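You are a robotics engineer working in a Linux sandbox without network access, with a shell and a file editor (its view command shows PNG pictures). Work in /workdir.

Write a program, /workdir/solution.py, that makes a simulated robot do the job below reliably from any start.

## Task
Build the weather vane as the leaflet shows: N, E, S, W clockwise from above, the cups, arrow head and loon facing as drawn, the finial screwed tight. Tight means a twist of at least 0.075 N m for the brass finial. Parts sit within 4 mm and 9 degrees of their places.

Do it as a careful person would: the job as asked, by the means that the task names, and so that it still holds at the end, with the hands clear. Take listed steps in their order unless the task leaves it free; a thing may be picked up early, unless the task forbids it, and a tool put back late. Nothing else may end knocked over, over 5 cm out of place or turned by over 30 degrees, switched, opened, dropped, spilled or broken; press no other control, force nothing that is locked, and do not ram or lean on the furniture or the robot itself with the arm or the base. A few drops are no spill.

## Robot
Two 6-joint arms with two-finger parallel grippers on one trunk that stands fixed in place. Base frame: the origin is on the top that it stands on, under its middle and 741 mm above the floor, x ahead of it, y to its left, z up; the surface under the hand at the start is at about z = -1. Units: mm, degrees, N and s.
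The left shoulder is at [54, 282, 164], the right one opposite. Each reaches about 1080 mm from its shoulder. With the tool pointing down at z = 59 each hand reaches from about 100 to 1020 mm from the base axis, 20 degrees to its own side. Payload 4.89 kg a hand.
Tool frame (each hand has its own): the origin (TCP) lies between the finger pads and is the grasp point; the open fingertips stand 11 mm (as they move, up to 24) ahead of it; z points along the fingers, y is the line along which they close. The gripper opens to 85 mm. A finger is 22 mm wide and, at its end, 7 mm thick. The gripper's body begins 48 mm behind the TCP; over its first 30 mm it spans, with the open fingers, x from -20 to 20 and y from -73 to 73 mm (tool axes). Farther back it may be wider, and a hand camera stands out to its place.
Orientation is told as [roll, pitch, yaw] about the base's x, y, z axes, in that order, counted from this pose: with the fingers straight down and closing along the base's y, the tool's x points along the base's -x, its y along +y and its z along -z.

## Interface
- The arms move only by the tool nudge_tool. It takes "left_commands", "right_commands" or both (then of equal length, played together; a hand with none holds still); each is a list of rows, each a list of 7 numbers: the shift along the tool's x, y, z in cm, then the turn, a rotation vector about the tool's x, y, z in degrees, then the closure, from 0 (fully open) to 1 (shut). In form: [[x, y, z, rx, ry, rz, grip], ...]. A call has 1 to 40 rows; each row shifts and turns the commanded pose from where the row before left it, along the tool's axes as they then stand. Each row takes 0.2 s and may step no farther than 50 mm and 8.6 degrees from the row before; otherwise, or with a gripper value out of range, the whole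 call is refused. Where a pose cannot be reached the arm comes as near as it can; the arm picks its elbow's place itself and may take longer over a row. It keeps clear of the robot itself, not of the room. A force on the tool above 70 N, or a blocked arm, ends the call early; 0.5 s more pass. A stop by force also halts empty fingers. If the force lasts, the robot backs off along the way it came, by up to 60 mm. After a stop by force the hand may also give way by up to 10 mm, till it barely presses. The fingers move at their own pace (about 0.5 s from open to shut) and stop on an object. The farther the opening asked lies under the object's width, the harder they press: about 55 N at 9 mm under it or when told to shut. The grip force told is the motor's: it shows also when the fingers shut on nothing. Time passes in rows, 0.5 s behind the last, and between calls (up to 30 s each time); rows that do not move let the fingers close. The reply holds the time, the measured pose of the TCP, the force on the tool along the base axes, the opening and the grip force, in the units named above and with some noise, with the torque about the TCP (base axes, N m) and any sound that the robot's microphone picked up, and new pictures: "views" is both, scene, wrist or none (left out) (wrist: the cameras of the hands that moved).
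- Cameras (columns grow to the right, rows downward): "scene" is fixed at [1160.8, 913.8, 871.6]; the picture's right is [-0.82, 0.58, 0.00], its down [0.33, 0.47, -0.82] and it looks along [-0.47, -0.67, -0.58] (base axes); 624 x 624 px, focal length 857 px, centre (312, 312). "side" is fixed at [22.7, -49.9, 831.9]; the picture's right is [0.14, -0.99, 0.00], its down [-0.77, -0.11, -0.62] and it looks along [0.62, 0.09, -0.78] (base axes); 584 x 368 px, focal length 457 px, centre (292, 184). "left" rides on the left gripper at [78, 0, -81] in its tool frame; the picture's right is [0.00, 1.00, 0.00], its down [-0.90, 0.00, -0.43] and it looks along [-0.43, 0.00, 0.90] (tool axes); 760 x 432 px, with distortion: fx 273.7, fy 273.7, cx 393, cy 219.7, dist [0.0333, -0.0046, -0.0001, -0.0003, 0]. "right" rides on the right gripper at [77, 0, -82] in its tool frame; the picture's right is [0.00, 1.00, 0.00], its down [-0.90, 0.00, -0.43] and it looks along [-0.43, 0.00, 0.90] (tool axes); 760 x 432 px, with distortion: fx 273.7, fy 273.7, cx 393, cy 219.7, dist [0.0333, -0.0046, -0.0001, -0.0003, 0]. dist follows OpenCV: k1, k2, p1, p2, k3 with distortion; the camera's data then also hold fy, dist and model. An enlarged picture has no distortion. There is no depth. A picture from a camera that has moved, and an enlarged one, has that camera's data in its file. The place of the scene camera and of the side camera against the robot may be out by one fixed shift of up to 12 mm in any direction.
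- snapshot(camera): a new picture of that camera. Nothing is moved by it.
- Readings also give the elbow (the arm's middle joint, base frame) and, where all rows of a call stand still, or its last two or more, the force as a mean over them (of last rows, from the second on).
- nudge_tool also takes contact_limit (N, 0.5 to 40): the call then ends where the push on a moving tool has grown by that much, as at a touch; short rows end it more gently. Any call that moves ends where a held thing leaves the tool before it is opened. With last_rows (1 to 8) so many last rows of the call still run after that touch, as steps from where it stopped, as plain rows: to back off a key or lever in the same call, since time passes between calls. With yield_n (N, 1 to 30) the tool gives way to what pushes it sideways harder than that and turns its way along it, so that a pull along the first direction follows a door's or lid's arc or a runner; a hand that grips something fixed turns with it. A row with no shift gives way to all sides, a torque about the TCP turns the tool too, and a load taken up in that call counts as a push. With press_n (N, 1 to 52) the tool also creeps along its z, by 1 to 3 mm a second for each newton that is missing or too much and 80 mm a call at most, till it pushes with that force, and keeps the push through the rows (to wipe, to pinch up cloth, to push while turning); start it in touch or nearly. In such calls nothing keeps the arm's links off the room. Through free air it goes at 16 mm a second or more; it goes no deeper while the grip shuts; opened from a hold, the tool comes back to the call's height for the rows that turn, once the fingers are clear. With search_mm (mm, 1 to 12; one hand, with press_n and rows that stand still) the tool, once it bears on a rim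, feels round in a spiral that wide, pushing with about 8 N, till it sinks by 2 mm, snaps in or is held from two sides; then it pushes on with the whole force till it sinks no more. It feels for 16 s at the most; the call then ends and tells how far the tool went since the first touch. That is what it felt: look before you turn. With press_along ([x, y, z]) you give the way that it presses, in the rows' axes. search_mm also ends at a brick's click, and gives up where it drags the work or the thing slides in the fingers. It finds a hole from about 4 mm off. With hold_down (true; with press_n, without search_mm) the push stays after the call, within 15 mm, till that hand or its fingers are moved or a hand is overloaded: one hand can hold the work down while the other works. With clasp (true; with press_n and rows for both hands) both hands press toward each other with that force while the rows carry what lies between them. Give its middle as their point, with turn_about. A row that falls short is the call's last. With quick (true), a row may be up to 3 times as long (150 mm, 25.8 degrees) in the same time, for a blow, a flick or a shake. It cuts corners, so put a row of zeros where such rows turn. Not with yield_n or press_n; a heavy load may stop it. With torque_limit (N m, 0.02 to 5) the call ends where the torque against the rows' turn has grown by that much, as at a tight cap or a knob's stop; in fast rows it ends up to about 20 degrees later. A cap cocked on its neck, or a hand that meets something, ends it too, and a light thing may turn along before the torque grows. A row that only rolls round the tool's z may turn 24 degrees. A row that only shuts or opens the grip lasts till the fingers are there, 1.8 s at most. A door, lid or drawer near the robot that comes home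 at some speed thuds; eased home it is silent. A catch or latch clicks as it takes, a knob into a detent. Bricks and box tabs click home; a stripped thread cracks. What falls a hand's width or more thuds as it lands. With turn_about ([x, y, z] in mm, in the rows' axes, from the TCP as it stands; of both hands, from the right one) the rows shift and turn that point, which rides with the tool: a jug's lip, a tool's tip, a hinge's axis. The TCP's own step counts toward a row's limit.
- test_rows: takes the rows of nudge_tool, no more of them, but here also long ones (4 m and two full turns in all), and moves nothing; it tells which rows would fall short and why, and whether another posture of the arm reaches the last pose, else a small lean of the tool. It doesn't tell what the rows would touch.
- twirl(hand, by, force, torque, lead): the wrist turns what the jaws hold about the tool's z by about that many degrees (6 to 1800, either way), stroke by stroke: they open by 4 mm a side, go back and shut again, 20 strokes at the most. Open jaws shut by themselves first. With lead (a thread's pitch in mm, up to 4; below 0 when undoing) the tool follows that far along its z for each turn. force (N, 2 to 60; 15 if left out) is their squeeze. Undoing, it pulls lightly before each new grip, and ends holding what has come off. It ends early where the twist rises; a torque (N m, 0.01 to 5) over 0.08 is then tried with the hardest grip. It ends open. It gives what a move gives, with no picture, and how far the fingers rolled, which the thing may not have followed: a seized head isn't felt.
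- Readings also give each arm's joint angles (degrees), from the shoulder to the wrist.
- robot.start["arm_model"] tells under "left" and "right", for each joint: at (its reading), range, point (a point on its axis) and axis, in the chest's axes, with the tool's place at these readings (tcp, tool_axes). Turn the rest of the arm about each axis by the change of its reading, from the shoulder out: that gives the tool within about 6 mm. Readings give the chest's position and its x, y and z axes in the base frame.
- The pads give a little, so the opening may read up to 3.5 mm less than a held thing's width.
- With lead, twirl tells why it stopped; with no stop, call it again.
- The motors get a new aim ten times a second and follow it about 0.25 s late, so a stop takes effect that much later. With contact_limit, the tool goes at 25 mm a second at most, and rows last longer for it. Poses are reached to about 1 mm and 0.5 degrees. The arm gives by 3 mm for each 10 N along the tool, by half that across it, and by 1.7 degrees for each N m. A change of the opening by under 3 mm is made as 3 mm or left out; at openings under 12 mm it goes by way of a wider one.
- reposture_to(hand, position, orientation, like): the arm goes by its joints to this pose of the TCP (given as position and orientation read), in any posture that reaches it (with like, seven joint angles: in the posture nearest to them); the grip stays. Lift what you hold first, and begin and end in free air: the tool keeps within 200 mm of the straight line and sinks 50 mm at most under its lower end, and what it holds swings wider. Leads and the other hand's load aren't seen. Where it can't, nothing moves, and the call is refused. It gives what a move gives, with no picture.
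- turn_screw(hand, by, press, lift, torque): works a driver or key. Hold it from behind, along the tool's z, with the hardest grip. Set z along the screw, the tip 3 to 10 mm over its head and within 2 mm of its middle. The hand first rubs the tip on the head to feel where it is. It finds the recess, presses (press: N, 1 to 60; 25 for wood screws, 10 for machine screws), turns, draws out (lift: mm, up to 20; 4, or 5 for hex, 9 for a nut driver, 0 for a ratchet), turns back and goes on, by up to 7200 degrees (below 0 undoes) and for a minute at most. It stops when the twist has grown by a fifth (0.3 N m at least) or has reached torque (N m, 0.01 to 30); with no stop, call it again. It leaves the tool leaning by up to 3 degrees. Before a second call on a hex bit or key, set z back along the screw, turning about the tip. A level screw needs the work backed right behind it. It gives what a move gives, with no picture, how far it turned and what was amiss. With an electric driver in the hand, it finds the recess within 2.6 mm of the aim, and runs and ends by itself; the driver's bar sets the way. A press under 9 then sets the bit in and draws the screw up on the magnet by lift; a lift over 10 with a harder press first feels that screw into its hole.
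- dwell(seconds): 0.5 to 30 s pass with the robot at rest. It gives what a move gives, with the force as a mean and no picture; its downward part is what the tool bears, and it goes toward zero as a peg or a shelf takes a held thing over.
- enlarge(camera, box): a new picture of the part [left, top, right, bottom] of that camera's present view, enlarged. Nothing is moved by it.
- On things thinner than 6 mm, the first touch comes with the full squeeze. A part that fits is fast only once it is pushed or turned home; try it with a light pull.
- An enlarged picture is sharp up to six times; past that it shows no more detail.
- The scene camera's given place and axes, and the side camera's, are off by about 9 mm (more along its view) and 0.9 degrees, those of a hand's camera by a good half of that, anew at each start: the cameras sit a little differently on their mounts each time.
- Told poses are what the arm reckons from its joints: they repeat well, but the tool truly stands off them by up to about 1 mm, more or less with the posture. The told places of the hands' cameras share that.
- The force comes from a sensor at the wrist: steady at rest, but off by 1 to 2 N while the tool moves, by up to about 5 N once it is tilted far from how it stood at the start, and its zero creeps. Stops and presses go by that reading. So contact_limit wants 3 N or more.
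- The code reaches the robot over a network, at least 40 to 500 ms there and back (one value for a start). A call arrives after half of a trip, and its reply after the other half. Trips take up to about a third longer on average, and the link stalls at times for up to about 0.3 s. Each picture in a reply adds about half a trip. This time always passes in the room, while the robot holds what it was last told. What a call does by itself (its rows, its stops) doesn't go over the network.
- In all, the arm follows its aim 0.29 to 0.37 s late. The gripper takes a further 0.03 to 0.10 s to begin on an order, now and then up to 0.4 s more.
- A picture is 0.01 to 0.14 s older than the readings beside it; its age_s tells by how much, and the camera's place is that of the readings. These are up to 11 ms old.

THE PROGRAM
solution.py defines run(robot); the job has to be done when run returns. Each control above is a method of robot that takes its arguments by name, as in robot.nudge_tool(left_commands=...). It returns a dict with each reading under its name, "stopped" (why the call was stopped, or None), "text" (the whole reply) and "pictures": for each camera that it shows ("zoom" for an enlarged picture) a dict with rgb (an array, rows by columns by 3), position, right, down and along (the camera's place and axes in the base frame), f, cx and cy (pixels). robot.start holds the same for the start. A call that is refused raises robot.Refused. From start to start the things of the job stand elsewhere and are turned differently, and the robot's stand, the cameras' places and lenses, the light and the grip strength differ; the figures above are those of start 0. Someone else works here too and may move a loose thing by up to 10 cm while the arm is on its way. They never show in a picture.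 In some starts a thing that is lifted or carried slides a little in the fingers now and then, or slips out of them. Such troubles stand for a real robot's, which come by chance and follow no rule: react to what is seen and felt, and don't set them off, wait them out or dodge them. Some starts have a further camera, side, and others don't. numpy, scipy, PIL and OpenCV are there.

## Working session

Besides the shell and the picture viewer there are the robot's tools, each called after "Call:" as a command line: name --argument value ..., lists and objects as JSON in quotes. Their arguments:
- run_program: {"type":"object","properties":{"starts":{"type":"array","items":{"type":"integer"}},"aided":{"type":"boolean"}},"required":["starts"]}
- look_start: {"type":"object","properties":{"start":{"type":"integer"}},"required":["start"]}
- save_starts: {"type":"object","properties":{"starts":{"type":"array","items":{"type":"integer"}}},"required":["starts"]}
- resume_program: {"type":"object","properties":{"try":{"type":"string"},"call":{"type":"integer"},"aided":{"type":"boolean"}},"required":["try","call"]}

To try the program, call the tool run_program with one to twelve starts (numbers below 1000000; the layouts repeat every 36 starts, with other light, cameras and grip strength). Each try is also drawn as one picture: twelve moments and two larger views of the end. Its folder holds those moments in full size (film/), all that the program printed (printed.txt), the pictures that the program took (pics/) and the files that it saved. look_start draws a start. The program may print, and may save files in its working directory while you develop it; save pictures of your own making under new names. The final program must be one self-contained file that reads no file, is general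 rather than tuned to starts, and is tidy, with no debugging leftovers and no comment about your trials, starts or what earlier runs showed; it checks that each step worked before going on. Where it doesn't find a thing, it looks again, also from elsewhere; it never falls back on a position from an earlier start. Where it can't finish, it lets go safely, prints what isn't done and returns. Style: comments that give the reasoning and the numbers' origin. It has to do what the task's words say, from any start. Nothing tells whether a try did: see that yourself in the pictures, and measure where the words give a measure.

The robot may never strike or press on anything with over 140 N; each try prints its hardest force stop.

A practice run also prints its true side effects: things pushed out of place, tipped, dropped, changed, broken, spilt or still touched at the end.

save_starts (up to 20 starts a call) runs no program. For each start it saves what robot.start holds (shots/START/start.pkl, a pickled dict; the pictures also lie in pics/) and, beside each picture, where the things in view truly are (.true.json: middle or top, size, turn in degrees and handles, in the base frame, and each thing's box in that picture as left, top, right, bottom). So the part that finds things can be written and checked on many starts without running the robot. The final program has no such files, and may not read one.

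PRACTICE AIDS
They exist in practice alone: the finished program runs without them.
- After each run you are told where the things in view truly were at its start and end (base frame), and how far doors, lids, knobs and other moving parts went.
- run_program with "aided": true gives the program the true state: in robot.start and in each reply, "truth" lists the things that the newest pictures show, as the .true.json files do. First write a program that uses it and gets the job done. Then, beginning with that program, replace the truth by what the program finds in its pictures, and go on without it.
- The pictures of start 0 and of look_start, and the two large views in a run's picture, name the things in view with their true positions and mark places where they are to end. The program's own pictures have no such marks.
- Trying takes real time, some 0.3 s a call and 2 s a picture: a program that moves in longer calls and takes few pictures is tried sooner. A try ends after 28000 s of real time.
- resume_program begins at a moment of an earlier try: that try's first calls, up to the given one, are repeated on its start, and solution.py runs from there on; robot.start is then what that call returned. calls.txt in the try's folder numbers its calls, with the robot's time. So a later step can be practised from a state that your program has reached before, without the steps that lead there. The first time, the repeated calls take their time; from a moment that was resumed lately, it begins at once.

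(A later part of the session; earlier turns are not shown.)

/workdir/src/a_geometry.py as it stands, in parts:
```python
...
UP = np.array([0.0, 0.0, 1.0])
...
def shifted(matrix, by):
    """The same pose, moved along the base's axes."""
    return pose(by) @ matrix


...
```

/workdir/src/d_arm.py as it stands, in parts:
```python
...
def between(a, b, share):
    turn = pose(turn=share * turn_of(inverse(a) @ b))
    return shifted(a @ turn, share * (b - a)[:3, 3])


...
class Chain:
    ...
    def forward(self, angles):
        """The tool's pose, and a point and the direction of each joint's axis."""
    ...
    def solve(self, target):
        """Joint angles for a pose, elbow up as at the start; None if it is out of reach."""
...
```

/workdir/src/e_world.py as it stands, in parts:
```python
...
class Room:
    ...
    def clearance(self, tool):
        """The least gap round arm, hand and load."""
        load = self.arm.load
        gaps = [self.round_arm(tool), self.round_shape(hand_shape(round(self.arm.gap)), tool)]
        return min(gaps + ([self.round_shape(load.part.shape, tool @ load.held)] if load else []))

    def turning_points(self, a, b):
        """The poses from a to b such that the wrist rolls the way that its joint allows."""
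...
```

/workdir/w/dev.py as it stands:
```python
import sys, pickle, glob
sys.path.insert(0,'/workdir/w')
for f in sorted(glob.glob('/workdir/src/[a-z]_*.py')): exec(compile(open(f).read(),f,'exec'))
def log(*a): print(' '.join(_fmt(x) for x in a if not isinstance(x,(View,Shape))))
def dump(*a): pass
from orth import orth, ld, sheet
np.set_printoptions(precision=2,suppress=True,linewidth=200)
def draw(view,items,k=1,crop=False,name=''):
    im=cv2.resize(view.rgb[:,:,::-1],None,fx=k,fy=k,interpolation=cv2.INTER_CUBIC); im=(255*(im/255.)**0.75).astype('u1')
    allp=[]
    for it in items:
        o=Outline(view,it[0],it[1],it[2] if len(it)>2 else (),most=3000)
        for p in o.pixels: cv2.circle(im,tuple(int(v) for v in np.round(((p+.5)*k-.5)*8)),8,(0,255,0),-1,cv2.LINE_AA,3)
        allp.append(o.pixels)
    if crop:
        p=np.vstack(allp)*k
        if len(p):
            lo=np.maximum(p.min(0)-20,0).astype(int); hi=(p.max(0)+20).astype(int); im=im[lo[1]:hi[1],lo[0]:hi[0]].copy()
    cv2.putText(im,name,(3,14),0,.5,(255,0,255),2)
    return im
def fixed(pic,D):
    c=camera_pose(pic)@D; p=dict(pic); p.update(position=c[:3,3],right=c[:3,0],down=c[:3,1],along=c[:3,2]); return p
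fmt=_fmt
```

```bash
cd /workdir && cat src/c_vision.py src/z_dev.py build.py
```

```text
# ------------------------------------------------------------------------------------------------
# Seeing: a shape's edges are fitted to the edges in enlarged pictures
# ------------------------------------------------------------------------------------------------

def camera_pose(picture):
    """The told pose of a picture's camera: its axes are right, down and along."""
    axes = np.column_stack([picture["right"], picture["down"], picture["along"]])
    matrix = pose(picture["position"])
    matrix[:3, :3] = Rotation.from_matrix(axes).as_matrix()
    return matrix


class View:
    """An enlarged picture (these have no distortion) and the pose of its camera.

    Edges count as matching if they lie within `slack` mm of where they are expected.
    """

    def __init__(self, picture, mounting_error=np.eye(4), slack=0.45):
        self.slack = slack
        self.rgb = np.asarray(picture["rgb"])
        self.told = camera_pose(picture)
        self.camera = self.told @ mounting_error
        self.focal = float(picture["f"])
        self.centre = np.array([picture["cx"], picture["cy"]], float) - 0.5
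        self.size = np.array(self.rgb.shape[1::-1])
        self._edges = {}

    def pixels(self, points, camera=None):
        local = carry(inverse(self.camera if camera is None else camera), points)
        return self.centre + self.focal * local[..., :2] / np.maximum(local[..., 2:], 1.0)

    def covered(self, shapes):
        """The mask of the pixels that these (shape, pose) pairs cover."""
        mask = np.zeros(self.size[::-1], np.uint8)
        for shape, place in shapes:
            for solid in shape.solids:
                corners = np.clip(self.pixels(carry(place, solid)), -1e4, 1e4).astype(np.int32)
                cv2.fillConvexPoly(mask, cv2.convexHull(corners), 1)
        return mask

    def px_per_mm(self, point):
        return self.focal / max(carry(inverse(self.camera), point)[2], 1.0)

    def edges(self, blur):
        """Colour gradient as strength * (cos, sin) of twice its angle, so that its sign drops out."""
        if blur not in self._edges:
            # The root lifts the faint edges between the faces of black parts.
            image = cv2.GaussianBlur(np.sqrt(self.rgb.astype(np.float32) * 255 + 1000), (0, 0), blur)
            gx, gy = (cv2.Sobel(image, -1, *order, scale=blur / 8) for order in ((1, 0), (0, 1)))
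            xx, yy, xy = (gx * gx).sum(2), (gy * gy).sum(2), (gx * gy).sum(2)
            self._edges[blur] = np.dstack([xx - yy, 2 * xy]) / np.sqrt(xx + yy + 1e-3)[..., None]
        return self._edges[blur]


class Outline:
    """The edge points of a placed shape that a view shows, with their pixels and edge normals.

    `screens` are the (shape, pose) pairs of other things that may stand in front of it.
    """

    def __init__(self, view, shape, place, screens=(), camera=None, most=500, framed=True):
        camera = view.camera if camera is None else camera
        eye = carry(inverse(place), camera[:3, 3])
        front1 = ((eye - shape.points) * shape.n1).sum(1) > 0
        front2 = ((eye - shape.points) * shape.n2).sum(1) > 0
        index = np.flatnonzero((front1 != front2) | (shape.sharp & front1))
        stride = 1 + len(index) // most
        index = index[::stride]
        index = index[~shape.hides(shape.points[index], eye)]
        whole = max(len(index), 1)
        world = carry(place, shape.points[index])
        pixels = view.pixels(world, camera)
        shown = ((pixels > 3) & (pixels < view.size - 4)).all(1) | (not framed)
        for screen, where in screens:
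            local = inverse(where)
            shown[shown] = ~screen.hides(carry(local, world[shown]), carry(local, camera[:3, 3]))
        index, world, self.pixels = index[shown], world[shown], pixels[shown]
        run = view.pixels(world + shape.tangents[index] @ place[:3, :3].T, camera) - self.pixels
        stretch = np.linalg.norm(run, axis=1) + 1e-9
        self.points = shape.points[index]
        self.normals = run[:, ::-1] * (1, -1) / stretch[:, None]
        self.doubled = np.column_stack([self.normals[:, 0] ** 2 - self.normals[:, 1] ** 2,
                                        2 * self.normals[:, 0] * self.normals[:, 1]])
        # An edge between two visible faces may have no contrast, so it counts half.
        self.weights = shape.lengths[index] * stretch * np.where(front1[index] == front2[index], 0.5, 1)
        self.length = stride * self.weights.sum() / view.px_per_mm(carry(place, shape.middle))
        self.weights /= self.weights.mean() if len(index) else 1
        self.shown = len(index) / whole

    def profiles(self, view, offsets, blur):
        """Edge strength across each point, at these pixel offsets along its normal."""
        if not len(self.pixels):
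            return np.zeros((0, len(offsets)))
        at = (self.pixels[:, None] + offsets[:, None] * self.normals[:, None]).astype(np.float32)
        sampled = cv2.remap(view.edges(blur), at[..., 0], at[..., 1], cv2.INTER_LINEAR)
        return np.maximum((sampled * self.doubled[:, None]).sum(2), 0)


EDGE = 4.0  # strength that counts as half an edge: grain and wood give under 2, outlines 10 to 40


def adjust(sights, start, spread, reaches):
    """Fit numbers on which poses depend, so that the shapes' edges fall on those in the pictures.

    A sight is (view, shape, screens, poses), where poses(numbers) gives the shape's pose and the
    camera's. `spread` tells how far each number may be from its start, and `reaches` how far
    (mm) edges are sought in each round.
    """
    start, spread = np.asarray(start, float), np.asarray(spread, float)
    numbers = start.copy()
    for reach in reaches:
        found = []
        for view, shape, screens, poses in sights:
            place, camera = poses(numbers)
            outline = Outline(view, shape, place, screens, camera)
            zoom = view.px_per_mm(carry(place, shape.middle))
            span = int(np.clip(2 * max(reach, view.slack / 2) * zoom, 4, 90))
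            profile = outline.profiles(view, np.arange(-span, span + 1.0), 2 if span > 16 else 1)
            before, mid, after = profile[:, :-2], profile[:, 1:-1], profile[:, 2:]
            peak = (mid >= before) & (mid > after)
            offset = np.arange(1 - span, span) + np.where(
                peak, (after - before) / (2 * (2 * mid - before - after) + 1e-6), 0)
            strength = peak * mid ** 2 / (mid ** 2 + EDGE ** 2) * np.minimum(mid / 25, 1) ** 0.3
            found.append((view, poses, outline, offset, strength, zoom))
        for width in (reach, reach * 0.7, reach * 0.5):
            normal, pull = np.diag(1 / spread ** 2), (start - numbers) / spread ** 2
            for view, poses, outline, offset, strength, zoom in found:
                def across(trial):
                    place, camera = poses(trial)
                    moved = view.pixels(carry(place, outline.points), camera) - outline.pixels
                    return (moved * outline.normals).sum(1)

                now = across(numbers)
                slopes = np.column_stack([(across(numbers + 0.01 * way) - now) / 0.01
                                          for way in np.diag(spread)]) / spread
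                sigma = max(width * zoom, view.slack / 3 * zoom, 1.0)
                liking = strength * np.exp(-0.5 * ((offset - now[:, None]) / sigma) ** 2)
                best = np.arange(len(now)), liking.argmax(1)
                # Neighbouring points share their errors, hence the generous 2 px of noise each.
                weight = outline.weights * liking[best] / (4 + sigma ** 2)
                normal += slopes.T @ (slopes * weight[:, None])
                pull += slopes.T @ (weight * (offset[best] - now))
            numbers += np.linalg.solve(normal, pull)
    return numbers


def agreement(view, shape, place, screens=()):
    """The share (0 to 1) of a placed shape's visible edges that the picture shows too."""
    outline = Outline(view, shape, place, screens)
    if outline.shown < 0.15:
        return 0.0
    slack = max(view.slack * view.px_per_mm(carry(place, shape.middle)), 1.0)
    strength = outline.profiles(view, np.linspace(-slack, slack, 7), 1).max(1)
    return float(np.average(strength ** 2 / (strength ** 2 + EDGE ** 2), weights=outline.weights))


def narrowing(first, last=0.3):
    """Reaches that shrink from round to round."""
    return [reach for reach in (15, 12, 10, 8, 6, 4, 3, 2, 1, 0.5, 0.3) if last <= reach <= first]


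def refine(sights, shape, place, spread, reaches=narrowing(2), frame=None):
    """The best pose near `place`, and its agreement. Here a sight is (view, screens).

    `spread` holds three shifts and three turns in `frame` (else: the base's axes at the place).
    """
    frame = pose(place[:3, 3]) if frame is None else frame
    local = inverse(frame) @ place

    def moved(numbers):
        return frame @ pose(numbers[:3], numbers[3:]) @ local

    place = moved(adjust([(view, shape, screens, lambda numbers, view=view: (moved(numbers), view.camera))
                          for view, screens in sights], np.zeros(6), np.maximum(spread, 1e-3), reaches))
    return place, np.mean([agreement(view, shape, place, screens) for view, screens in sights])


def evidence(sights, shape, place, score):
    """How many mm of edge a pose explains beyond chance. Agreement alone would favour poses that show few edges."""
    if place is None:
        return -np.inf
    return (score - 0.35) * sum(Outline(view, shape, place, screens).length for view, screens in sights)


def best_fit(sights, shape, places, spread, reaches=narrowing(2), frame=None):
    return max((refine(sights, shape, place, spread, reaches, frame) for place in places),
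               key=lambda fit: evidence(sights, shape, *fit), default=(None, 0.0))


def candidates(view, shape, rests, spots, known=(), tolerance=2.5, most=3, apart=180):
    """The poses that fit best of all (rest pose, shifted to one of the spots), best first.

    The picture's edges are sorted into eight directions and widened by the tolerance (mm), so
    that a coarse grid of spots and turns is enough. What belongs to the `known` (shape, pose)
    pairs, or lies outside the picture, counts as a poor match. The poses found lie 15 mm, or
    `apart` degrees, from one another.
    """
    middles = view.pixels(spots + carry(rests[0], shape.middle))
    spots = spots[((middles > 0) & (middles < view.size)).all(1)]
    if not len(spots):
        return []
    edges = view.edges(1)
    strength = np.linalg.norm(edges, axis=2) + 1e-6
    disc = cv2.getStructuringElement(
        cv2.MORPH_ELLIPSE, (2 * int(tolerance * view.px_per_mm(spots.mean(0)) + 0.5) + 1,) * 2)
    taken = cv2.dilate(view.covered(known), disc) > 0
    maps = np.full((8, view.size[1] + 2, view.size[0] + 2), 0.3, np.float32)
    for k, way in enumerate(circle(1, 0, 8)[:, :2].astype(np.float32)):
        match = np.maximum(edges @ way / strength, 0) ** 2 * strength ** 2 / (strength ** 2 + 4 * EDGE ** 2)
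        match[taken] = 0
        maps[k, 1:-1, 1:-1] = np.maximum(0.7 * cv2.dilate(match, disc) + 0.3 * match, 0.3 * taken)
    to_camera = inverse(view.camera)
    # Within a cell of 150 mm a shape shows much the same edges.
    cell = np.unique((spots - spots.min(0))[:, :2] // 150, axis=0, return_inverse=True)[1].ravel()
    scores = np.zeros((len(rests), len(spots)), np.float32)
    for inside in (np.flatnonzero(cell == k) for k in range(cell.max() + 1)):
        centre = spots[inside].mean(0)
        shifts = ((spots[inside] - centre) @ to_camera[:3, :3].T).astype(np.float32)
        for turn, rest in enumerate(rests):
            outline = Outline(view, shape, shifted(rest, centre), most=120, framed=False)
            local = carry(to_camera @ shifted(rest, centre), outline.points).astype(np.float32)
            x, y, z = (local[:, k] + shifts[:, k, None] for k in range(3))
            column, row = (np.clip(view.focal * a / z + view.centre[k] + 1.5, 0, view.size[k] + 1).astype(int)
                           for k, a in enumerate((x, y)))
            way = np.round(np.arctan2(*outline.doubled.T[::-1]) * 4 / np.pi).astype(int) % 8
            scores[turn, inside] = maps[way, row, column] @ outline.weights / max(len(way), 1)
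    found, axes = [], np.array(rests)[:, :3, :3]
    for _ in range(most):
        turn, spot = np.unravel_index(scores.argmax(), scores.shape)
        found.append((scores[turn, spot], shifted(rests[turn], spots[spot])))
        alike = (axes * axes[turn]).sum((1, 2)) > 2 * np.cos(np.radians(apart)) + 0.999
        scores[np.ix_(alike, np.linalg.norm(spots - spots[spot], axis=1) < 15)] = 0
    return found


def strangers(view, area, reach, known):
    """The spots where something stands out that isn't among the known (shape, pose) pairs.

    They lie within the reach (x, y) of a frame that is level with the board and turned like it.
    """
    def morph(image, how, *size):
        return cv2.morphologyEx(image.astype(np.uint8), how, np.ones(size), borderValue=0)

    x, y = (np.arange(-side - 30, side + 31, 1.5) for side in reach)
    offsets = np.stack(np.broadcast_arrays(x, y[:, None], 0), -1)
    columns, rows = np.moveaxis(view.pixels(carry(area, offsets)).astype(np.float32), -1, 0)
    from_above = cv2.remap(view.rgb, columns, rows, cv2.INTER_LINEAR)
    hidden = cv2.remap(view.covered(known), columns, rows, cv2.INTER_NEAREST, borderValue=1)
    contrast = np.linalg.norm(cv2.morphologyEx(from_above, cv2.MORPH_GRADIENT, np.ones((3, 3))), axis=2)
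    contrast[morph(hidden, cv2.MORPH_DILATE, 7, 7) > 0] = 0
    # Grain and shadows change by under 40 levels in 3 mm, a part's edges by about 100. So do the
    # edges of board and table, but these run straight on for 70 mm and more.
    wide = morph(contrast > 30, cv2.MORPH_DILATE, 3, 3)
    contrast[(morph(wide, cv2.MORPH_OPEN, 1, 45) | morph(wide, cv2.MORPH_OPEN, 45, 1)) > 0] = 0
    bodies = morph(morph(contrast > 45, cv2.MORPH_CLOSE, 15, 15), cv2.MORPH_OPEN, 7, 7)
    middles = [offsets[round(row), round(column)] for column, row in cv2.connectedComponentsWithStats(bodies)[3][1:]]
    return [carry(area, middle) for middle in middles if (np.abs(middle[:2]) < reach).all()]


def turns_of(shape, rest, fold, tolerance=2.5):
    """A rest pose turned about the vertical, in steps that move no point by over twice the tolerance."""
    fold = fold if abs(rest[2, 2]) > 0.99 else 1
    if fold == 0:
        return [rest]
    radius = np.linalg.norm(carry(rest, shape.corners)[:, :2], axis=1).max()
    count = int(np.ceil(np.pi * radius / tolerance / fold))
    return [spin(360 * k / fold / count) @ rest for k in range(count)]
import pickle, time as _time
_n=[0]; _t0=_time.time()
def _fmt(a):
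    if isinstance(a,np.ndarray) and a.shape==(4,4):
        return '(%.1f %.1f %.1f |%.1f %.1f %.1f)'%(*a[:3,3],*Rotation.from_matrix(a[:3,:3]).as_euler('xyz',True))
    if isinstance(a,np.ndarray): return str(np.round(a,2).tolist())
    if isinstance(a,float): return '%.2f'%a
    if isinstance(a,(list,tuple)): return '['+' '.join(_fmt(x) for x in a)+']'
    return str(a)
def log(*args):
    views=[a for a in args if isinstance(a,View)]; shapes=[a for a in args if isinstance(a,Shape)]
    poses=[a for a in args if isinstance(a,np.ndarray) and a.shape==(4,4)]
    k=next((i for i,a in enumerate(args) if isinstance(a,Shape)),len(args))
    text=' '.join(_fmt(a) for a in args[:k] if not isinstance(a,View))
    if views:
        _n[0]+=1; text+=' #%d'%_n[0]
        v=views[0]; im=(255*(v.rgb[:,:,::-1]/255.)**0.75).astype('u1').copy()
        for sh,p in zip(shapes,poses[-len(shapes):]):
            for q in Outline(v,sh,p,most=1500).pixels: cv2.circle(im,tuple(int(x) for x in np.round(q*8)),7,(0,255,0),-1,cv2.LINE_AA,3)
        cv2.putText(im,'%d '%_n[0]+text[:40],(3,18),0,.6,(255,0,255),2)
        cv2.imwrite('v%03d.jpg'%_n[0],im)
        pickle.dump(({k:x for k,x in v.__dict__.items() if k!='_edges'},poses),open('v%03d.pkl'%_n[0],'wb'))
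    with open('log.txt','a') as f: f.write(text+'\n')
def _plain(a):
    if isinstance(a,View): return {k:x for k,x in a.__dict__.items() if k!='_edges'}
    if isinstance(a,(list,tuple)): return [_plain(x) for x in a]
    return a
def dump(name,*args):
    import os
    while os.path.exists(name+'.pkl'): name+='_'
    pickle.dump(_plain(args),open(name+'.pkl','wb'))
_calls=[0]
def snap(job,tag=''):
    st=dict(scale=job.scale,board=job.board,foot=job.foot.place,leaflet=job.leaflet.place,home=job.leaflet_home,worker=job.worker.name,more=[(p.seat,p.last_seen) for p in job.parts],
        loads=[a.load and (job.parts.index(a.load.part),a.load.held,a.load.pinch) for a in job.arms],gaps=[a.gap for a in job.arms],
        parts=[(p.place,p.seated,p.stand.place if p.stand else None) for p in job.parts],
        arms=[(a.mounting_error,a.opening,a.tool) for a in job.arms],calls=_calls[0],
        start={k:v for k,v in job.robot.start.items() if k in('arm_model','chest position')},lens=[a.lens for a in job.arms],mount=[a.mount for a in job.arms],scene=job.scene and (job.scene.lens,job.scene.mounting_error))
    pickle.dump(st,open('state%02d%s.pkl'%(sum(p.seated for p in job.parts),tag),'wb'))
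    log('== call',_calls[0],'t',_calls[-1],'cpu',_time.process_time(),'wall',_time.time()-_t0)
def restore(job,st):
    job.scale=s=st['scale']; job.board=st['board']; job.leaflet_home=st['home']; job.worker=getattr(job,st.get('worker','right'))
    job.foot=Thing('foot',Shape(foot_solids(),scale=s,step=2),st['foot'],4); job.leaflet=Thing('leaflet',Shape(leaflet_solids(),step=6),st['leaflet'])
    job.parts=[]
    if st.get('scene'): job.scene.lens,job.scene.mounting_error=st['scene']; job.scene.mount=camera_pose(job.scene.lens)
    else: job.scene=None
    for d,(_,c,seat) in zip(designs(),steps()): job.parts.append(Part(d,s,next(t for t in (job.foot,*job.parts) if t.name==c),seat))
    for p,(a,b) in zip(job.parts,st.get('more',[])): p.seat,p.last_seen=a,b
    for a,l in zip(job.arms,st.get('loads',[])): a.load=l and Load(job.parts[l[0]],*l[1:])
    for p,(a,b,c) in zip(job.parts,st['parts']):
        p.place,p.seated=a,b
        if p.stand: p.stand.place=c
    for a,(m,o,t),l,mo in zip(job.arms,st['arms'],st['lens'],st['mount']): a.mounting_error,a.opening,a.lens,a.mount=m,o,l,mo
class _Counting:
    def __init__(s,robot): s._r=robot; s.start=robot.start; s.Refused=robot.Refused
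    def __getattr__(s,name):
        f=getattr(s._r,name)
        def g(**k):
            r=f(**k); _calls[:]=[_calls[0]+1,r.get('time_s',_calls[-1])]
            for key in r:
                if 'sound' in key or 'heard' in key or 'microph' in key: log('!! sound',key,r[key])
            return r
        return g
_run=run
RESUME=None
#RESUME_HERE
def run(robot):
    if not RESUME: return _run(_Counting(robot))
    st=pickle.loads(RESUME); _calls[:]=[st['calls'],0]
    r=_Counting(robot); r.start=dict(robot.start); r.start.update(st['start']); r.start['pictures']={'right':st['lens'][0],'left':st['lens'][1],'scene':st['lens'][1]}
    job=Job(r); restore(job,st); _n[0]=100
    resumed(job)
def resumed(job):
    job.prepare=lambda: job.take_stock()
    job.run()
import sys,glob,re
dev='final' not in sys.argv
out=''
for f in sorted(glob.glob('/workdir/src/[a-y]_*.py')):
    out+=open(f).read()
if dev:
    try: out+='\n\n'+open('/workdir/src/z_dev.py').read()
    except FileNotFoundError: pass
    if len(sys.argv)>2:
        import pickle,numpy as np
        f=glob.glob(f'/workdir/runs/{sys.argv[1]}*')[0]+f'/state{sys.argv[2]}.pkl'
        st=pickle.load(open(f,'rb'))
        for l in st['lens']+([st['scene'][0]] if st.get('scene') else []): l['rgb']=np.zeros((*l['rgb'].shape[:2],0),'u1')
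        out=out.replace('#RESUME_HERE','RESUME=%r'%pickle.dumps(st)); print('resume at call',st['calls'],f)
        if len(sys.argv)>3: out+=open(sys.argv[3]).read()
else:
    out=''.join(l for l in out.splitlines(True) if not l.rstrip().endswith('# dev'))
open('/workdir/solution.py','w').write(out)
compile(out,'solution.py','exec'); print(len(out.splitlines()),'lines', 'dev' if dev else 'final')
```

```bash
cd /workdir/w && cat sim.py drops.py show.sh t44.py ed.py; ls /workdir/runs | tail -20; nproc
```

```text
"""Offline stand-in: python3 sim.py LAYOUT [seed=..] [slip=p] [move=p] [slide=p] [only=name,..] [from=N]"""
import os
os.environ['OMP_NUM_THREADS']=os.environ['OPENBLAS_NUM_THREADS']='1'
import sys,pickle,glob,time,traceback,shutil
sys.path.insert(0,'/workdir/w')
for f in sorted(glob.glob('/workdir/src/[a-z]_*.py')): exec(compile(open(f).read(),f,'exec'))
cv2.setNumThreads(1)
from tab import truth
Lf=pickle.load(open('/workdir/w/leaf36.pkl','rb'))
LAY={'bar':[(0,-156,0)],'cross':[(-196,40,-45)],'rotor':[(205.5,53.8,-90)],'sleeve':[(-264,-73,0)],'loon':[(323,-156,0)],'skirt':[(-284,-146,0)],
 'large ball':[(-196,-146,0)],'small ball':[(196,-68.5,0)],'finial':[(-136,-83,0)],'ring':[(284,-68,0)],'arrow':[(196,-156,0)],'cup':[(381,-68,0),(381,5,0),(381,78,0)]}
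COL={'hole':(12,8,8),'foot':(70,70,75),'leaflet':(225,225,215),'stand':(120,85,50),'skirt':(190,95,55),'large ball':(190,95,55),'small ball':(190,95,55),'cup':(190,95,55),
 'cross':(60,60,60),'rotor':(60,60,60),'bar':(60,60,60),'sleeve':(60,60,60),'loon':(60,60,60),'board':(190,180,160)}
class T:
    def __init__(s,name,shape,place,part=None): s.name,s.shape,s.place,s.part,s.on=name,shape,place,part,None
_faces={}
def faces(shape):
    if id(shape) not in _faces:
        out=[]
        for so in shape.solids:
            h=ConvexHull(so); out.append((so,h.simplices,h.equations))
        _faces[id(shape)]=(shape,out)
    return _faces[id(shape)][1]
def render(items,cam,f,c,size,rng,k=2):
    W,H=size[0]*k,size[1]*k; f=f*k; c=np.array(c)*k-0.5
    img=np.empty((H,W,3),np.uint8); img[:]=(70,110,85); Z=np.zeros((H,W),np.float32)
    for name,shape,place in items:
        M=inverse(cam)@place; col=np.array(COL.get(name,(170,120,20)),float)
        for ns,(so,tri,eq) in enumerate(faces(shape)):
            if name=='foot': col=np.array([(90,90,95),(30,30,30),(70,70,70),(130,130,130),(50,50,50),(235,235,240)][min(ns,5)],float)
            P=carry(M,so)
            if P[:,2].min()<8: continue
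            px=c+f*P[:,:2]/P[:,2:]
            lo=np.maximum(np.floor(px.min(0)).astype(int),0); hi=np.minimum(np.ceil(px.max(0)).astype(int)+1,(W,H))
            if (hi<=lo).any(): continue
            n=eq[:,:3]@M[:3,:3].T; d=(n*P[tri[:,0]]).sum(1); fr=np.flatnonzero(d<0)
            ids=np.zeros((hi[1]-lo[1],hi[0]-lo[0]),np.uint16); q=np.round((px-lo)*16).astype(np.int32)
            for j in fr: cv2.fillConvexPoly(ids,q[tri[j]],int(j)+1,8,4)
            yy,xx=np.nonzero(ids); j=ids[yy,xx]-1; yy+=lo[1]; xx+=lo[0]
            a=(n/d[:,None]).astype(np.float32)
            iz=np.clip(a[j,0]*((xx-c[0])/f)+a[j,1]*((yy-c[1])/f)+a[j,2],1/P[:,2].max(),1/P[:,2].min())
            m=iz>Z[yy,xx]; yy,xx,j=yy[m],xx[m],j[m]; Z[yy,xx]=iz[m]
            sh=0.6+0.45*(eq[:,:3]@place[:3,:3].T)@unit(np.array([.3,.5,.8]))
            img[yy,xx]=np.clip(sh[:,None]*col,0,255).astype(np.uint8)[j]
    img=cv2.GaussianBlur(cv2.resize(img,tuple(size),interpolation=cv2.INTER_AREA),(0,0),0.8)
    return np.clip(img+rng.integers(-3,4,img.shape,dtype=np.int16),0,255).astype(np.uint8)
class Sim:
    class Refused(Exception): pass
    def __init__(s,i,seed=0,slip=0,move=0,slide=0,only=None):
        s.rng=rng=np.random.default_rng([i,seed]); s.p=dict(slip=slip,move=move,slide=slide); s.only=only
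        s.start=pickle.load(open(f'/workdir/shots/{i}/start.pkl','rb'))
        F,sc,P,_=Lf[i]; s.sc=sc; s.F=F; s.z=F[2,3]; s.t=0
        P=pose((*P[:2,3],s.z-5))@spin(yaw_of(P)); s.home=P
        s.foot=T('foot',Shape(foot_solids(),scale=sc,step=2),F); s.leaf=T('leaflet',Shape(leaflet_solids(),step=6),P)
        s.board=[('board',Shape([box((x,x+60),(y,y+55),(-5,0)) for x in range(-420,420,60) for y in range(-200,130,55)],scale=sc/.96,step=100),F)]
        s.things=[s.foot,s.leaf]; lay={k:list(v) for k,v in LAY.items()}
        for n,y in zip(rng.permutation(list('NESW')),(-155.5,-77.5,1,79)): lay[n]=[(-376.5,y,0)]
        cs=[Thing('foot',None)]
        for d,(_,c,seat) in zip(designs(),steps()):
            p=Part(d,sc,next(t for t in cs if t.name==c),seat); cs.append(p)
            x,y,a=lay[d.name].pop(); base=F@pose(np.array((x,y,0))*sc/.973)@spin(a)
            s.things.append(T(d.name,p.shape,base@p.laid_out,p))
            s.things[-1].holes=d.rims and Shape([np.vstack([r-n,r+.15*n]) for r,n in d.rims],scale=sc)
            if p.stand: s.things.append(T('stand',p.stand.shape,base))
        s.arms={}
        for side in('left','right'):
            a=Arm(s,side); a.chain.allowed=a.chain.range.copy(); a.err=pose(rng.normal(0,3,3),rng.normal(0,.3,3)); a.held=None; a.tw=0.; a.fz=0; s.arms[side]=a
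        s.scene=Camera(s,'scene'); s.scene.err=pose(rng.normal(0,7,3),rng.normal(0,.6,3))
        s.turned=0; s.hits={}; s.moved=set(); s.events=[]
    def note(s,*a):
        log('## SIM',*a); s.events.append(' '.join(_fmt(x) for x in a))
    def reply(s,stopped=None,**k):
        r=dict(stopped=stopped,text='',time_s=s.t,**k)
        for side,a in s.arms.items():
            ang=np.zeros(7); ang[a.chain.joints]=a.angles
            r.update({side+'_position':a.tool[:3,3].copy(),side+'_orientation':Rotation.from_matrix((a.tool@STRAIGHT_DOWN)[:3,:3]).as_euler('xyz',True),
              side+'_finger_gap':a.gap,side+'_ft_force':s.rng.normal(0,.3,3)+(0,0,a.fz),side+'_torque':s.rng.normal(0,.012,3)+(0,0,a.tw),side+'_joint angles':ang})
        return r
    def dwell(s,seconds): s.t+=seconds; return s.reply()
    def enlarge(s,camera,box):
        a=s.arms.get(camera,s.scene); L=a.lens; l,t,r,b=box; H,W=L['rgb'].shape[:2]; assert 0<=l<r<=W and 0<=t<b<=H,box
        k=W/(r-l); f=L['f']*k; c=((L['cx']-l)*k,(L['cy']-t)*k); size=(W,round((b-t)*k)); cam=a.tool@a.mount
        items=s.board+[(t.name,t.shape,t.place) for t in s.things]+[('bar',(fingers_shape if h is a else hand_shape)(round(h.gap)),h.tool) for h in s.arms.values()]
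        items+=[('hole',t.holes,t.place) for t in s.things if getattr(t,'holes',0)]
        s.t+=.5
        return s.reply(pictures={'zoom':dict(rgb=render(items,cam@a.err,f,c,size,s.rng),position=cam[:3,3],right=cam[:3,0],down=cam[:3,1],along=cam[:3,2],f=f,cx=c[0],cy=c[1])})
    def test_rows(s,**k):
        (key,rows),=k.items(); a=s.arms[key.split('_')[0]]; tool=a.tool; assert len(rows)<=40
        for r in rows:
            tool=tool@pose(np.array(r[:3])*10,r[3:6])
            if a.chain.solve(tool) is None: return dict(text='would fall short')
        return dict(text='ok')
    def seats(s,t):
        c=next(x for x in s.things if x.name==t.part.carrier.name)
        return [c.place@x.part.seat for x in s.things if x.name==t.name]
    def support(s,t):
        """(z of the origin at which it bears, final pose or None)"""
        p=t.place
        if t is s.leaf: return s.z-5,pose((*p[:2,3],s.z-5))@spin(yaw_of(p))
        for fl in t.part.flips:
            q=p@fl
            if angle_between(q[:3,2],UP)>25: continue
            for seat in s.seats(t):
                d=np.linalg.norm((q-seat)[:2,3])
                if d<3 and q[2,3]>seat[2,3]-3:
                    up=max(9*s.sc-s.turned/360*1.2,0) if t.name=='finial' else 0
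                    best=min(t.part.lookalikes(seat),key=lambda x:distance(x,q)[1])
                    if distance(best,q)[1]>12 and not s.hits.get(t.name): s.hits[t.name]=1; s.note('BAD turn at seat',t.name,distance(best,q)[1])
                    return seat[2,3]+up+p[2,3]-q[2,3],shifted(seat,(0,0,up))
                if d<9 and q[2,3]>seat[2,3]+t.part.depth-2: return seat[2,3]+t.part.depth+p[2,3]-q[2,3],None
            if t.part.stand:
                for h in s.things:
                    if h.name=='stand' and np.linalg.norm((q-h.place)[:2,3])<3:
                        r=min((h.place@spin(y)@t.part.laid_out for y in(0,90,180,270)),key=lambda x:distance(x,q)[1]); return r[2,3]+p[2,3]-q[2,3],r
        return p[2,3]-(carry(p,t.shape.corners)[:,2].min()-s.z),None
    def settle(s,t):
        side=-t.place[2,:3]; r=t.shape.lying(max([-UP,*t.shape.stable_sides()],key=lambda n:n@side))
        mid=carry(t.place,t.shape.middle); y=yaw_of(t.place@inverse(r)); r=spin(y)@r
        t.place=shifted(r,(*(mid-carry(r,t.shape.middle))[:2],s.z))
    def free(s,t,place,gap=3,also=()):
        tree=cKDTree(np.vstack([carry(o.place,o.shape.skin) for o in s.things if o is not t and o not in also]))
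        q=carry(inverse(s.F)@place,t.shape.corners)
        return tree.query(carry(place,t.shape.skin))[0].min()>gap and np.abs(q[:,0]).max()<415 and -195<q[:,1].min() and q[:,1].max()<125 and np.abs(q[:,:2]).max(1).min()>66
    def fall(s,t):
        z,fin=s.support(t)
        if fin is not None and t.place[2,3]-z<max(t.part.depth,25): t.place=fin; s.note('slip, fell back',t.name); return
        h=t.place[2,3]-s.z
        for n in range(400):
            rests=t.part.rests
            k=s.rng.choice([0,s.rng.integers(1,3),s.rng.integers(len(rests))],p=[.3,.6,.1] if t.part.fold else [.4,0,.6]); r=spin(s.rng.uniform(0,360))@rests[k%len(rests)]
            if t.name in('cross','rotor','bar','skirt') and s.rng.random()<.9: r=spin(s.rng.uniform(0,360))
            p=shifted(r,(*(t.place[:2,3]+s.rng.normal(0,15+h/5+n/3,2)),s.z))
            if s.free(t,p,1.5): t.place=p; s.note('slip',t.name,'h',h,inverse(s.F)@p); return
        raise RuntimeError('no place')
    def wants(s,kind,t): return t.part and (not s.only or t.name in s.only) and (kind,id(t)) not in s.moved and (s.moved.add((kind,id(t))) or s.rng.random()<s.p[kind])
    def grip(s,a,op):
        if a.held:
            t,H,w=a.held
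            if op>w+.5:
                a.held=None; a.gap=op; a.tw=0; a.fz=0; z,fin=s.support(t)
                if t.place[2,3]-z>8: s.note('DROP',t.name,t.place[2,3]-z)
                if fin is not None: t.place=fin
                else: s.settle(t)
            return
        if op<a.gap:
            for t in s.things:
                q=carry(inverse(a.tool)@t.place,t.shape.skin)
                for g in np.arange(a.gap,op,-.5):
                    tip=fingertip(g); m=(np.abs(q[:,0])<11)&(q[:,2]<tip)&(q[:,2]>tip-37)&(np.abs(q[:,1])<a.gap/2+1)
                    if not m.any():
                        if np.linalg.norm(q,axis=1).min()>60: break
                        continue
                    w=np.ptp(q[m,1])
                    if w>=g-.5:
                        off=(q[m,1].max()+q[m,1].min())/2
                        if not t.part and t is not s.leaf: s.note('BAD grip on',t.name)
                        onmast=t.name=='finial' and s.support(t)[1] is not None
                        if not onmast: t.place=a.tool@pose((0,-off,0))@inverse(a.tool)@t.place
                        w-=2.5*(t.name=='skirt'); a.held=(t,inverse(a.tool)@t.place,w); a.gap=w-.3; a.went=0; a.onmast=onmast
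                        a.slip=s.rng.choice([s.rng.uniform(5,130),s.rng.uniform(5,500)]) if not onmast and s.wants('slip',t) else 1e9
                        a.slide=s.rng.uniform(5,300) if not onmast and s.wants('slide',t) else 1e9
                        return
        a.gap=op
    def bump(s,a):
        hand=hand_shape(round(a.gap)); L=a.chain.limbs(a.angles); inv=inverse(a.tool)
        held=a.held[0] if a.held else None
        for t in s.things:
            if t is held: continue
            mid=carry(t.place,t.shape.middle); ds={}
            if np.linalg.norm(mid-carry(a.tool,hand.middle))<t.shape.radius+hand.radius:
                q=carry(inv@t.place,t.shape.points); q=q[((q>hand.corners.min(0))&(q<hand.corners.max(0))).all(1)]
                if len(q): ds['hand']=hand.depth(q).max()-.5
            if (np.linalg.norm(L[:,:3]-mid,axis=1)-L[:,3]).min()<t.shape.radius: ds['limb']=(L[:,3]-cdist(L[:,:3],carry(t.place,t.shape.points[::3])).min(1)).max()-8
            if held and np.linalg.norm(mid-carry(held.place,held.shape.middle))<t.shape.radius+held.shape.radius and (held is s.leaf or s.support(held)[1] is None):
                ds['load']=held.shape.depth(carry(inverse(held.place)@t.place,t.shape.points[::2])).max()-.7
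            for k,d in ds.items():
                if d>0 and d>s.hits.get((k,t.name),0)+.5: s.hits[k,t.name]=d; s.note('HIT',a.name,k,t.name,d)
        d=s.z-carry(a.tool,hand.corners)[:,2].min()
        if d>0 and d>s.hits.get('board',0)+.5: s.hits['board']=d; s.note('HIT board',d)
    def nudge_tool(s,contact_limit=None,torque_limit=None,**k):
        (key,rows),=k.items(); a=s.arms[key.split('_')[0]]; s.t+=.9
        if not 1<=len(rows)<=40: raise s.Refused('rows')
        for r in rows:
            if np.linalg.norm(r[:3])>5.001 or np.linalg.norm(r[3:6])>(24 if np.abs(r[:5]).max()<1e-6 else 8.6) or not 0<=r[6]<=1: raise s.Refused(f'row {r}')
        for r in rows:
            s.t+=.2; s.grip(a,85*(1-r[6])); A=a.tool; B=A@pose(np.array(r[:3])*10,r[3:6]); mm,deg=distance(A,B)
            if mm+deg<1e-6: continue
            ang=a.chain.solve(B)
            if ang is None: s.note('SHORT',B); continue
            a.tool,a.angles=B,ang
            if a.held and a.onmast:
                t=a.held[0]; end=9*s.sc/1.2*360; s.turned=min(s.turned+r[5],end+3); t.place=s.support(t)[1]
                a.tw=np.interp(s.turned-end,(-20,-12,0,3),(.025,.09,.09,.45))*np.sign(r[5]) if r[5] else a.tw
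                if torque_limit and a.tw>torque_limit+.01: return s.reply('the torque grew')
            elif a.held:
                t,H,w=a.held; t.place=B@H; z,_=s.support(t); a.went+=mm; a.fz=0
                if t.place[2,3]<z:
                    over=z-t.place[2,3]; t.place=shifted(t.place,(0,0,over)); a.fz=over*3.3
                    if over>1.9 and contact_limit: a.tool=shifted(B,(0,0,over-.5)); return s.reply('touch as much as was asked')
                    if over>4: s.note('PRESS',t.name,over)
                if a.went>a.slide:
                    a.slide=1e9; d=pose(s.rng.normal(0,2.5,3)*(1,0,1),(0,s.rng.normal(0,6),0)); a.held=(t,d@H,w); t.place=B@d@H; s.note('slide',t.name,d)
                if a.went>a.slip:
                    a.held=None; a.gap=85*(1-r[6]); s.fall(t); return s.reply('the held thing left the tool')
            else:
                if a.gap<1 and abs(B[2,3]-A[2,3])<.2 and mm>.1:
                    for t in s.things:
                        while t.part and t.place[2,3]<s.z+60 and np.linalg.norm((t.place-B)[:3,3])<160 and fingers_shape(0).depth(carry(inverse(B)@t.place,t.shape.skin)).max()>0:
                            t.place=shifted(t.place,unit((B-A)[:3,3]*(1,1,0))*.5)
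                for t in s.things:
                    if t.part and t.place[2,3]<s.z+20 and np.linalg.norm((t.place-B)[:3,3])<120 and B[2,3]<A[2,3] and s.wants('move',t):
                        h=[x for x in s.things if x.name=='stand' and np.linalg.norm((x.place-t.place)[:2,3])<3]
                        for n in range(100):
                            d=pose(carry(spin(s.rng.uniform(0,360)),(s.rng.uniform(20,100),0,0)))@pose(t.place[:3,3],(0,0,s.rng.normal(0,20)))@pose(-t.place[:3,3])
                            if s.free(t,d@t.place,10,h):
                                for x in (t,*h): x.place=d@x.place
                                s.note('moved',t.name,inverse(s.F)@t.place); break
            s.bump(a)
        return s.reply()
    def verdict(s):
        bad=[t.name for t in s.things if t.part and not any(distance(q,t.place@fl)[0]<2 and (not t.part.fold or distance(q,t.place)[1]<9) for seat in s.seats(t) for q in t.part.lookalikes(seat) for fl in t.part.flips)]
        if distance(s.leaf.place,s.home)[0]>40: bad.append('leaflet')
        return bad
def known(job,sim,n):
    "skip the set-up, and the first n parts"
    job.scale=sim.sc; job.board=sim.F; job.foot=Thing('foot',sim.foot.shape,sim.F,4); job.leaflet=Thing('leaflet',sim.leaf.shape,sim.home); job.leaflet_home=sim.home
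    for d,(_,c,seat) in zip(designs(),steps()): job.parts.append(Part(d,sim.sc,next(t for t in (job.foot,*job.parts) if t.name==c),seat))
    for k,(p,t) in enumerate(zip(job.parts,[t for t in sim.things if t.part])):
        p.stands_at(t.place)
        if k<n: t.place=p.place=p.target; p.seated=True
    for a in job.arms:
        b=sim.arms[a.name]; a.mounting_error=b.err; b.tool=job.parking(a); b.angles=b.chain.solve(b.tool)
    for a in job.arms: a.read(sim.reply())
    job.prepare=lambda:None; job.scene.mounting_error=sim.scene.err
def one(i,o):
    tag=f"/tmp/sim/{i}_{o.get('seed',0)}"; shutil.rmtree(tag,ignore_errors=True); os.makedirs(tag); os.chdir(tag); _n[0]=0; _calls[:]=[0,0]
    sim=Sim(i,int(o.get('seed',0)),*(float(o.get(k,0)) for k in('slip','move','slide')),o['only'].split(',') if 'only' in o else None); t=time.time()
    import io,contextlib; out=io.StringIO()
    try:
        with contextlib.redirect_stdout(out):
            job=Job(_Counting(sim))
            if 'from' in o: known(job,sim,int(o['from']))
            if 'to' in o:
                try:
                    for p in job.parts[int(o['from']):int(o['to'])+1]: snap(job); job.persist(job.fit,p,tries=4)
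                except Mishap as m: print('Stopped',m)
            else: job.run()
    except Exception: out.write(''.join(traceback.format_exc().splitlines(True)[-8:]))
    bad=sim.verdict()
    if 'to' in o:
        for p in job.parts[int(o['to'])+1:]:
            if p.name in bad: bad.remove(p.name)
        bad=[b for b in bad if b!='leaflet']
    print(f"== {tag} {'OK' if not bad else 'FAIL '+str(bad)} calls {_calls[0]} t {sim.t:.0f} cpu {time.time()-t:.0f}\n"+''.join('   '+e+'\n' for e in sim.events[:30])+out.getvalue().replace('The weather vane is built.\n',''),end='',flush=True)
if __name__=='__main__':
    o=dict(a.split('=') for a in sys.argv[2:])
    for i in eval('['+sys.argv[1]+']'): one(i,o)
"python3 drops.py SEEDS PARTINDICES : one forced slip per case"
from sim import *
names=[n for n,_,_ in steps()]
for seed in eval('['+sys.argv[1]+']'):
    for k in eval('['+sys.argv[2]+']'):
        one((seed*7+k*5)%36,{'seed':seed*100+k,'from':k,'to':k,'slip':1,**dict(a.split('=') for a in sys.argv[3:])})
cat "$@" | grep -v "finial is tight\|held thing left\|^Stopped\|~~^\|^ *^^" | uniq -c | sed 's/^ *1 //; s/Trying again, since/>/; s#/tmp/sim/##' | cut -c1-130 | awk '/^==/{printf "\n%s",$0;next}{sub(/^ +/,"");printf " ; %s",$0}' | cut -c1-420 | awk '/Error/{if(n++>1)next}1'; echo
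from fake import *
import os
n=sorted(f for f in os.listdir('/tmp/sim/13_510') if f.startswith('state'))[-1][5:-4]
j=simstate('13_510',n); p=j.parts[10]; a=j.left
t=shifted(p.target,DROP*UP); pl=j.plan(a,p,[t],p.depth-DROP); g=shifted(pl.pick@pl.grasp,(0,0,RISE)); r=j.room(a)
print(fmt(inverse(j.board)@g),r.clearance(g),a.chain.solve(g),a.angles,fmt(a.tool))
for z in range(0,400,40): print(z,r.clearance(shifted(g,z*UP)),a.chain.solve(shifted(g,z*UP)))
print(r.route(g) is not None)
def sub(p,*pairs):
    p='/workdir/src/'+p
    s=open(p).read()
    for a,b in pairs:
        assert s.count(a)==1,(p,a,s.count(a))
        s=s.replace(a,b)
    open(p,'w').write(s)
def cut(p,a,b,new):
    p='/workdir/src/'+p
    s=open(p).read(); assert s.count(a)==1,(a,s.count(a))
    i=s.index(a); j=s.index(b,i) if b else len(s)
    open(p,'w').write(s[:i]+new+s[j:])
011_start17
011_start7
012_start17
012_start7
013_start7
014_start7
015_start7
016_start7
017_start7
018_start7
019_start7
020_start7
021_start38
021_start48
021_start57
021_start68
022_start2
023_start57
024_start38
024_start57
2
```

```bash
cd /workdir/w && ls /tmp/sim | wc -l; cat fake.py | head -60; timeout 500 python3 t44.py
```

```text
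110
from dev import *
class Fake:
    def __init__(s,i): s.start=pickle.load(open(f'/workdir/shots/{i}/start.pkl','rb'))
def setarm(arm,tool):
    arm.tool=tool; arm.angles=arm.chain.solve(tool); assert arm.angles is not None
Lf=pickle.load(open('/workdir/w/leaf36.pkl','rb'))
def bench(i):
    b=Bench(Fake(i)); F,s,P,_=Lf[i]; b.scale=s; b.board=F
    b.foot=Thing('foot',Shape(foot_solids(),scale=s,step=2),F); b.leaflet=Thing('leaflet',Shape(leaflet_solids(),scale=s,step=6),P)
    for a in b.arms: setarm(a,b.parking(a))
    return b
def terms(room,tool):
    a=room.arm.chain.solve(tool)
    if a is None: return None
    L=room.arm.chain.limbs(a); c,r=L[:,:3],L[:,3]
    return round((room.tree.query(c)[0]-r).min()), round(((cdist(c,room.other[:,:3])-room.other[:,3]).min(1)-r).min())
def load(run,n):
    st=pickle.load(open(glob.glob(f'/workdir/runs/{run}*')[0]+f'/state{n}.pkl','rb'))
    j=Job(Fake(int(run.split('start')[1])%36)); restore(j,st)
    for a,(m,o,t) in zip(j.arms,st['arms']): setarm(a,t); a.gap=o
    return j
def simstate(tag,n):
    st=pickle.load(open(f'/tmp/sim/{tag}/state{n}.pkl','rb'))
    j=Job(Fake(int(tag.split('_')[0]))); restore(j,st)
    for a,(m,o,t),g in zip(j.arms,st['arms'],st['gaps']): setarm(a,t); a.gap=g; a.reaches=lambda p:True
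    return j
plan cup left tilts 56.44 40.00 cam 0.83 width 15.59 pinch [-7.0, 0.0, 21.29]
(334.5 17.6 86.8 |179.8 -56.4 -4.1) 10.496605043828538 [ 13.29  18.42 128.36 139.44 146.13 -81.03] [ 24.91 -13.01  34.9   21.89  90.    24.92] (140.0 235.0 700.0 |-180.0 0.0 -180.0)
0 10.496605043828538 [ 13.29  18.42 128.36 139.44 146.13 -81.03]
40 10.457428025594936 [ 13.3   12.98 126.7  132.34 146.13 -81.03]
80 10.46019807948079 [ 13.3    8.19 124.41 125.27 146.13 -81.03]
120 10.472238936331166 [ 13.3    4.14 121.54 118.33 146.13 -81.03]
160 10.48239879884295 [ 13.3    0.81 118.12 111.59 146.13 -81.03]
200 10.4887488908725 [ 13.3   -1.79 114.21 105.07 146.13 -81.03]
240 10.492120588733655 [ 13.3   -3.71 109.83  98.77 146.13 -81.03]
280 10.493630370453502 [ 13.3   -4.99 104.99  92.66 146.13 -81.03]
320 10.494063890835037 [ 13.3   -5.67  99.71  86.7  146.13 -81.03]
360 10.493878183403694 [ 13.3   -5.77  93.95  80.83 146.13 -81.03]
False
```

```bash
cd /workdir/w && cat >> t44.py <<'EOF'
A=a.tool; B=shifted(g,300*UP); P=[A]+r.turning_points(A,B)
for x,y in zip(P,P[1:]):
    for s in np.linspace(0,1,6):
        t=between(x,y,s); print(round(r.clearance(t),1), a.chain.solve(t))
print()
e=[a.chain.solve(t) for t in (A,B)]
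for s in np.linspace(0,1,16):
    t=a.chain.forward(e[0]+s*(e[1]-e[0]))[0]; print(round(r.clearance(t),1), a.chain.solve(t), t[:3,3].round())
EOF
timeout 500 python3 t44.py | tail -36
```

```text
False
20.0 [ 24.91 -13.01  34.9   21.89  90.    24.92]
20.0 [ 23.47 -14.84  42.13  25.83  93.53  17.21]
20.0 [ 22.51 -16.29  48.69  30.    97.24  10.03]
20.0 [ 21.79 -17.58  54.96  34.52 101.05   3.08]
20.0 [ 21.23 -18.8   61.13  39.47 104.91  -3.78]
20.0 [ 20.58 -19.94  67.03  44.8  108.73 -10.88]
20.0 [ 20.58 -19.94  67.03  44.8  108.73 -10.88]
20.0 [ 19.68 -19.55  71.32  48.03 112.22 -17.76]
20.0 [ 18.98 -19.08  75.6   51.72 115.88 -24.51]
20.0 [ 18.38 -18.56  79.92  55.94 119.67 -31.31]
20.0 [ 17.8  -18.01  84.28  60.78 123.54 -38.31]
20.0 [ 17.24 -17.41  88.7   66.32 127.48 -45.61]
20.0 [ 17.24 -17.41  88.7   66.32 127.48 -45.61]
13.3 [ 16.32 -15.24  91.4   69.62 130.87 -52.16]
-7.4 [ 15.54 -12.96  94.09  73.37 134.52 -58.73]
-35.7 [ 14.81 -10.57  96.8   77.8  138.31 -65.58]
-2.5 [ 14.07  -8.06  99.57  83.13 142.2  -72.92]
10.5 [ 13.3   -5.4  102.41  89.66 146.13 -81.03]

20.0 [ 24.92 -13.01  34.9   21.89  90.    24.92] [140. 235. 700.]
20.0 [ 24.14 -12.55  39.48  26.45  93.74  17.86] [179. 237. 686.]
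20.0 [ 23.36 -12.    43.91  30.93  97.48  10.79] [216. 241. 671.]
20.0 [ 22.59 -11.49  48.4   35.44 101.23   3.73] [253. 246. 654.]
20.0 [ 21.81 -11.02  52.97  40.   104.97  -3.34] [287. 252. 636.]
20.0 [ 21.04 -10.48  57.41  44.49 108.71 -10.4 ] [319. 260. 616.]
20.0 [ 20.27  -9.97  61.9   49.   112.45 -17.46] [349. 269. 596.]
20.0 [ 19.49  -9.46  66.4   53.52 116.19 -24.52] [377. 279. 574.]
20.0 [ 18.72  -8.96  70.92  58.04 119.94 -31.58] [402. 290. 552.]
20.0 [ 17.94  -8.44  75.39  62.54 123.68 -38.64] [424. 302. 529.]
20.0 [ 17.18  -7.94  79.88  67.02 127.44 -45.69] [443. 315. 506.]
16.7 [ 16.41  -7.44  84.38  71.52 131.2  -52.74] [460. 329. 483.]
-8.3 [ 15.62  -6.92  88.9   76.11 134.9  -59.84] [473. 343. 460.]
-39.5 [ 14.85  -6.41  93.4   80.63 138.64 -66.9 ] [484. 357. 437.]
3.4 [ 14.07  -5.9   97.9   85.14 142.39 -73.96] [491. 371. 415.]
10.5 [ 13.3   -5.4  102.4   89.66 146.13 -81.02] [495. 386. 393.]
```

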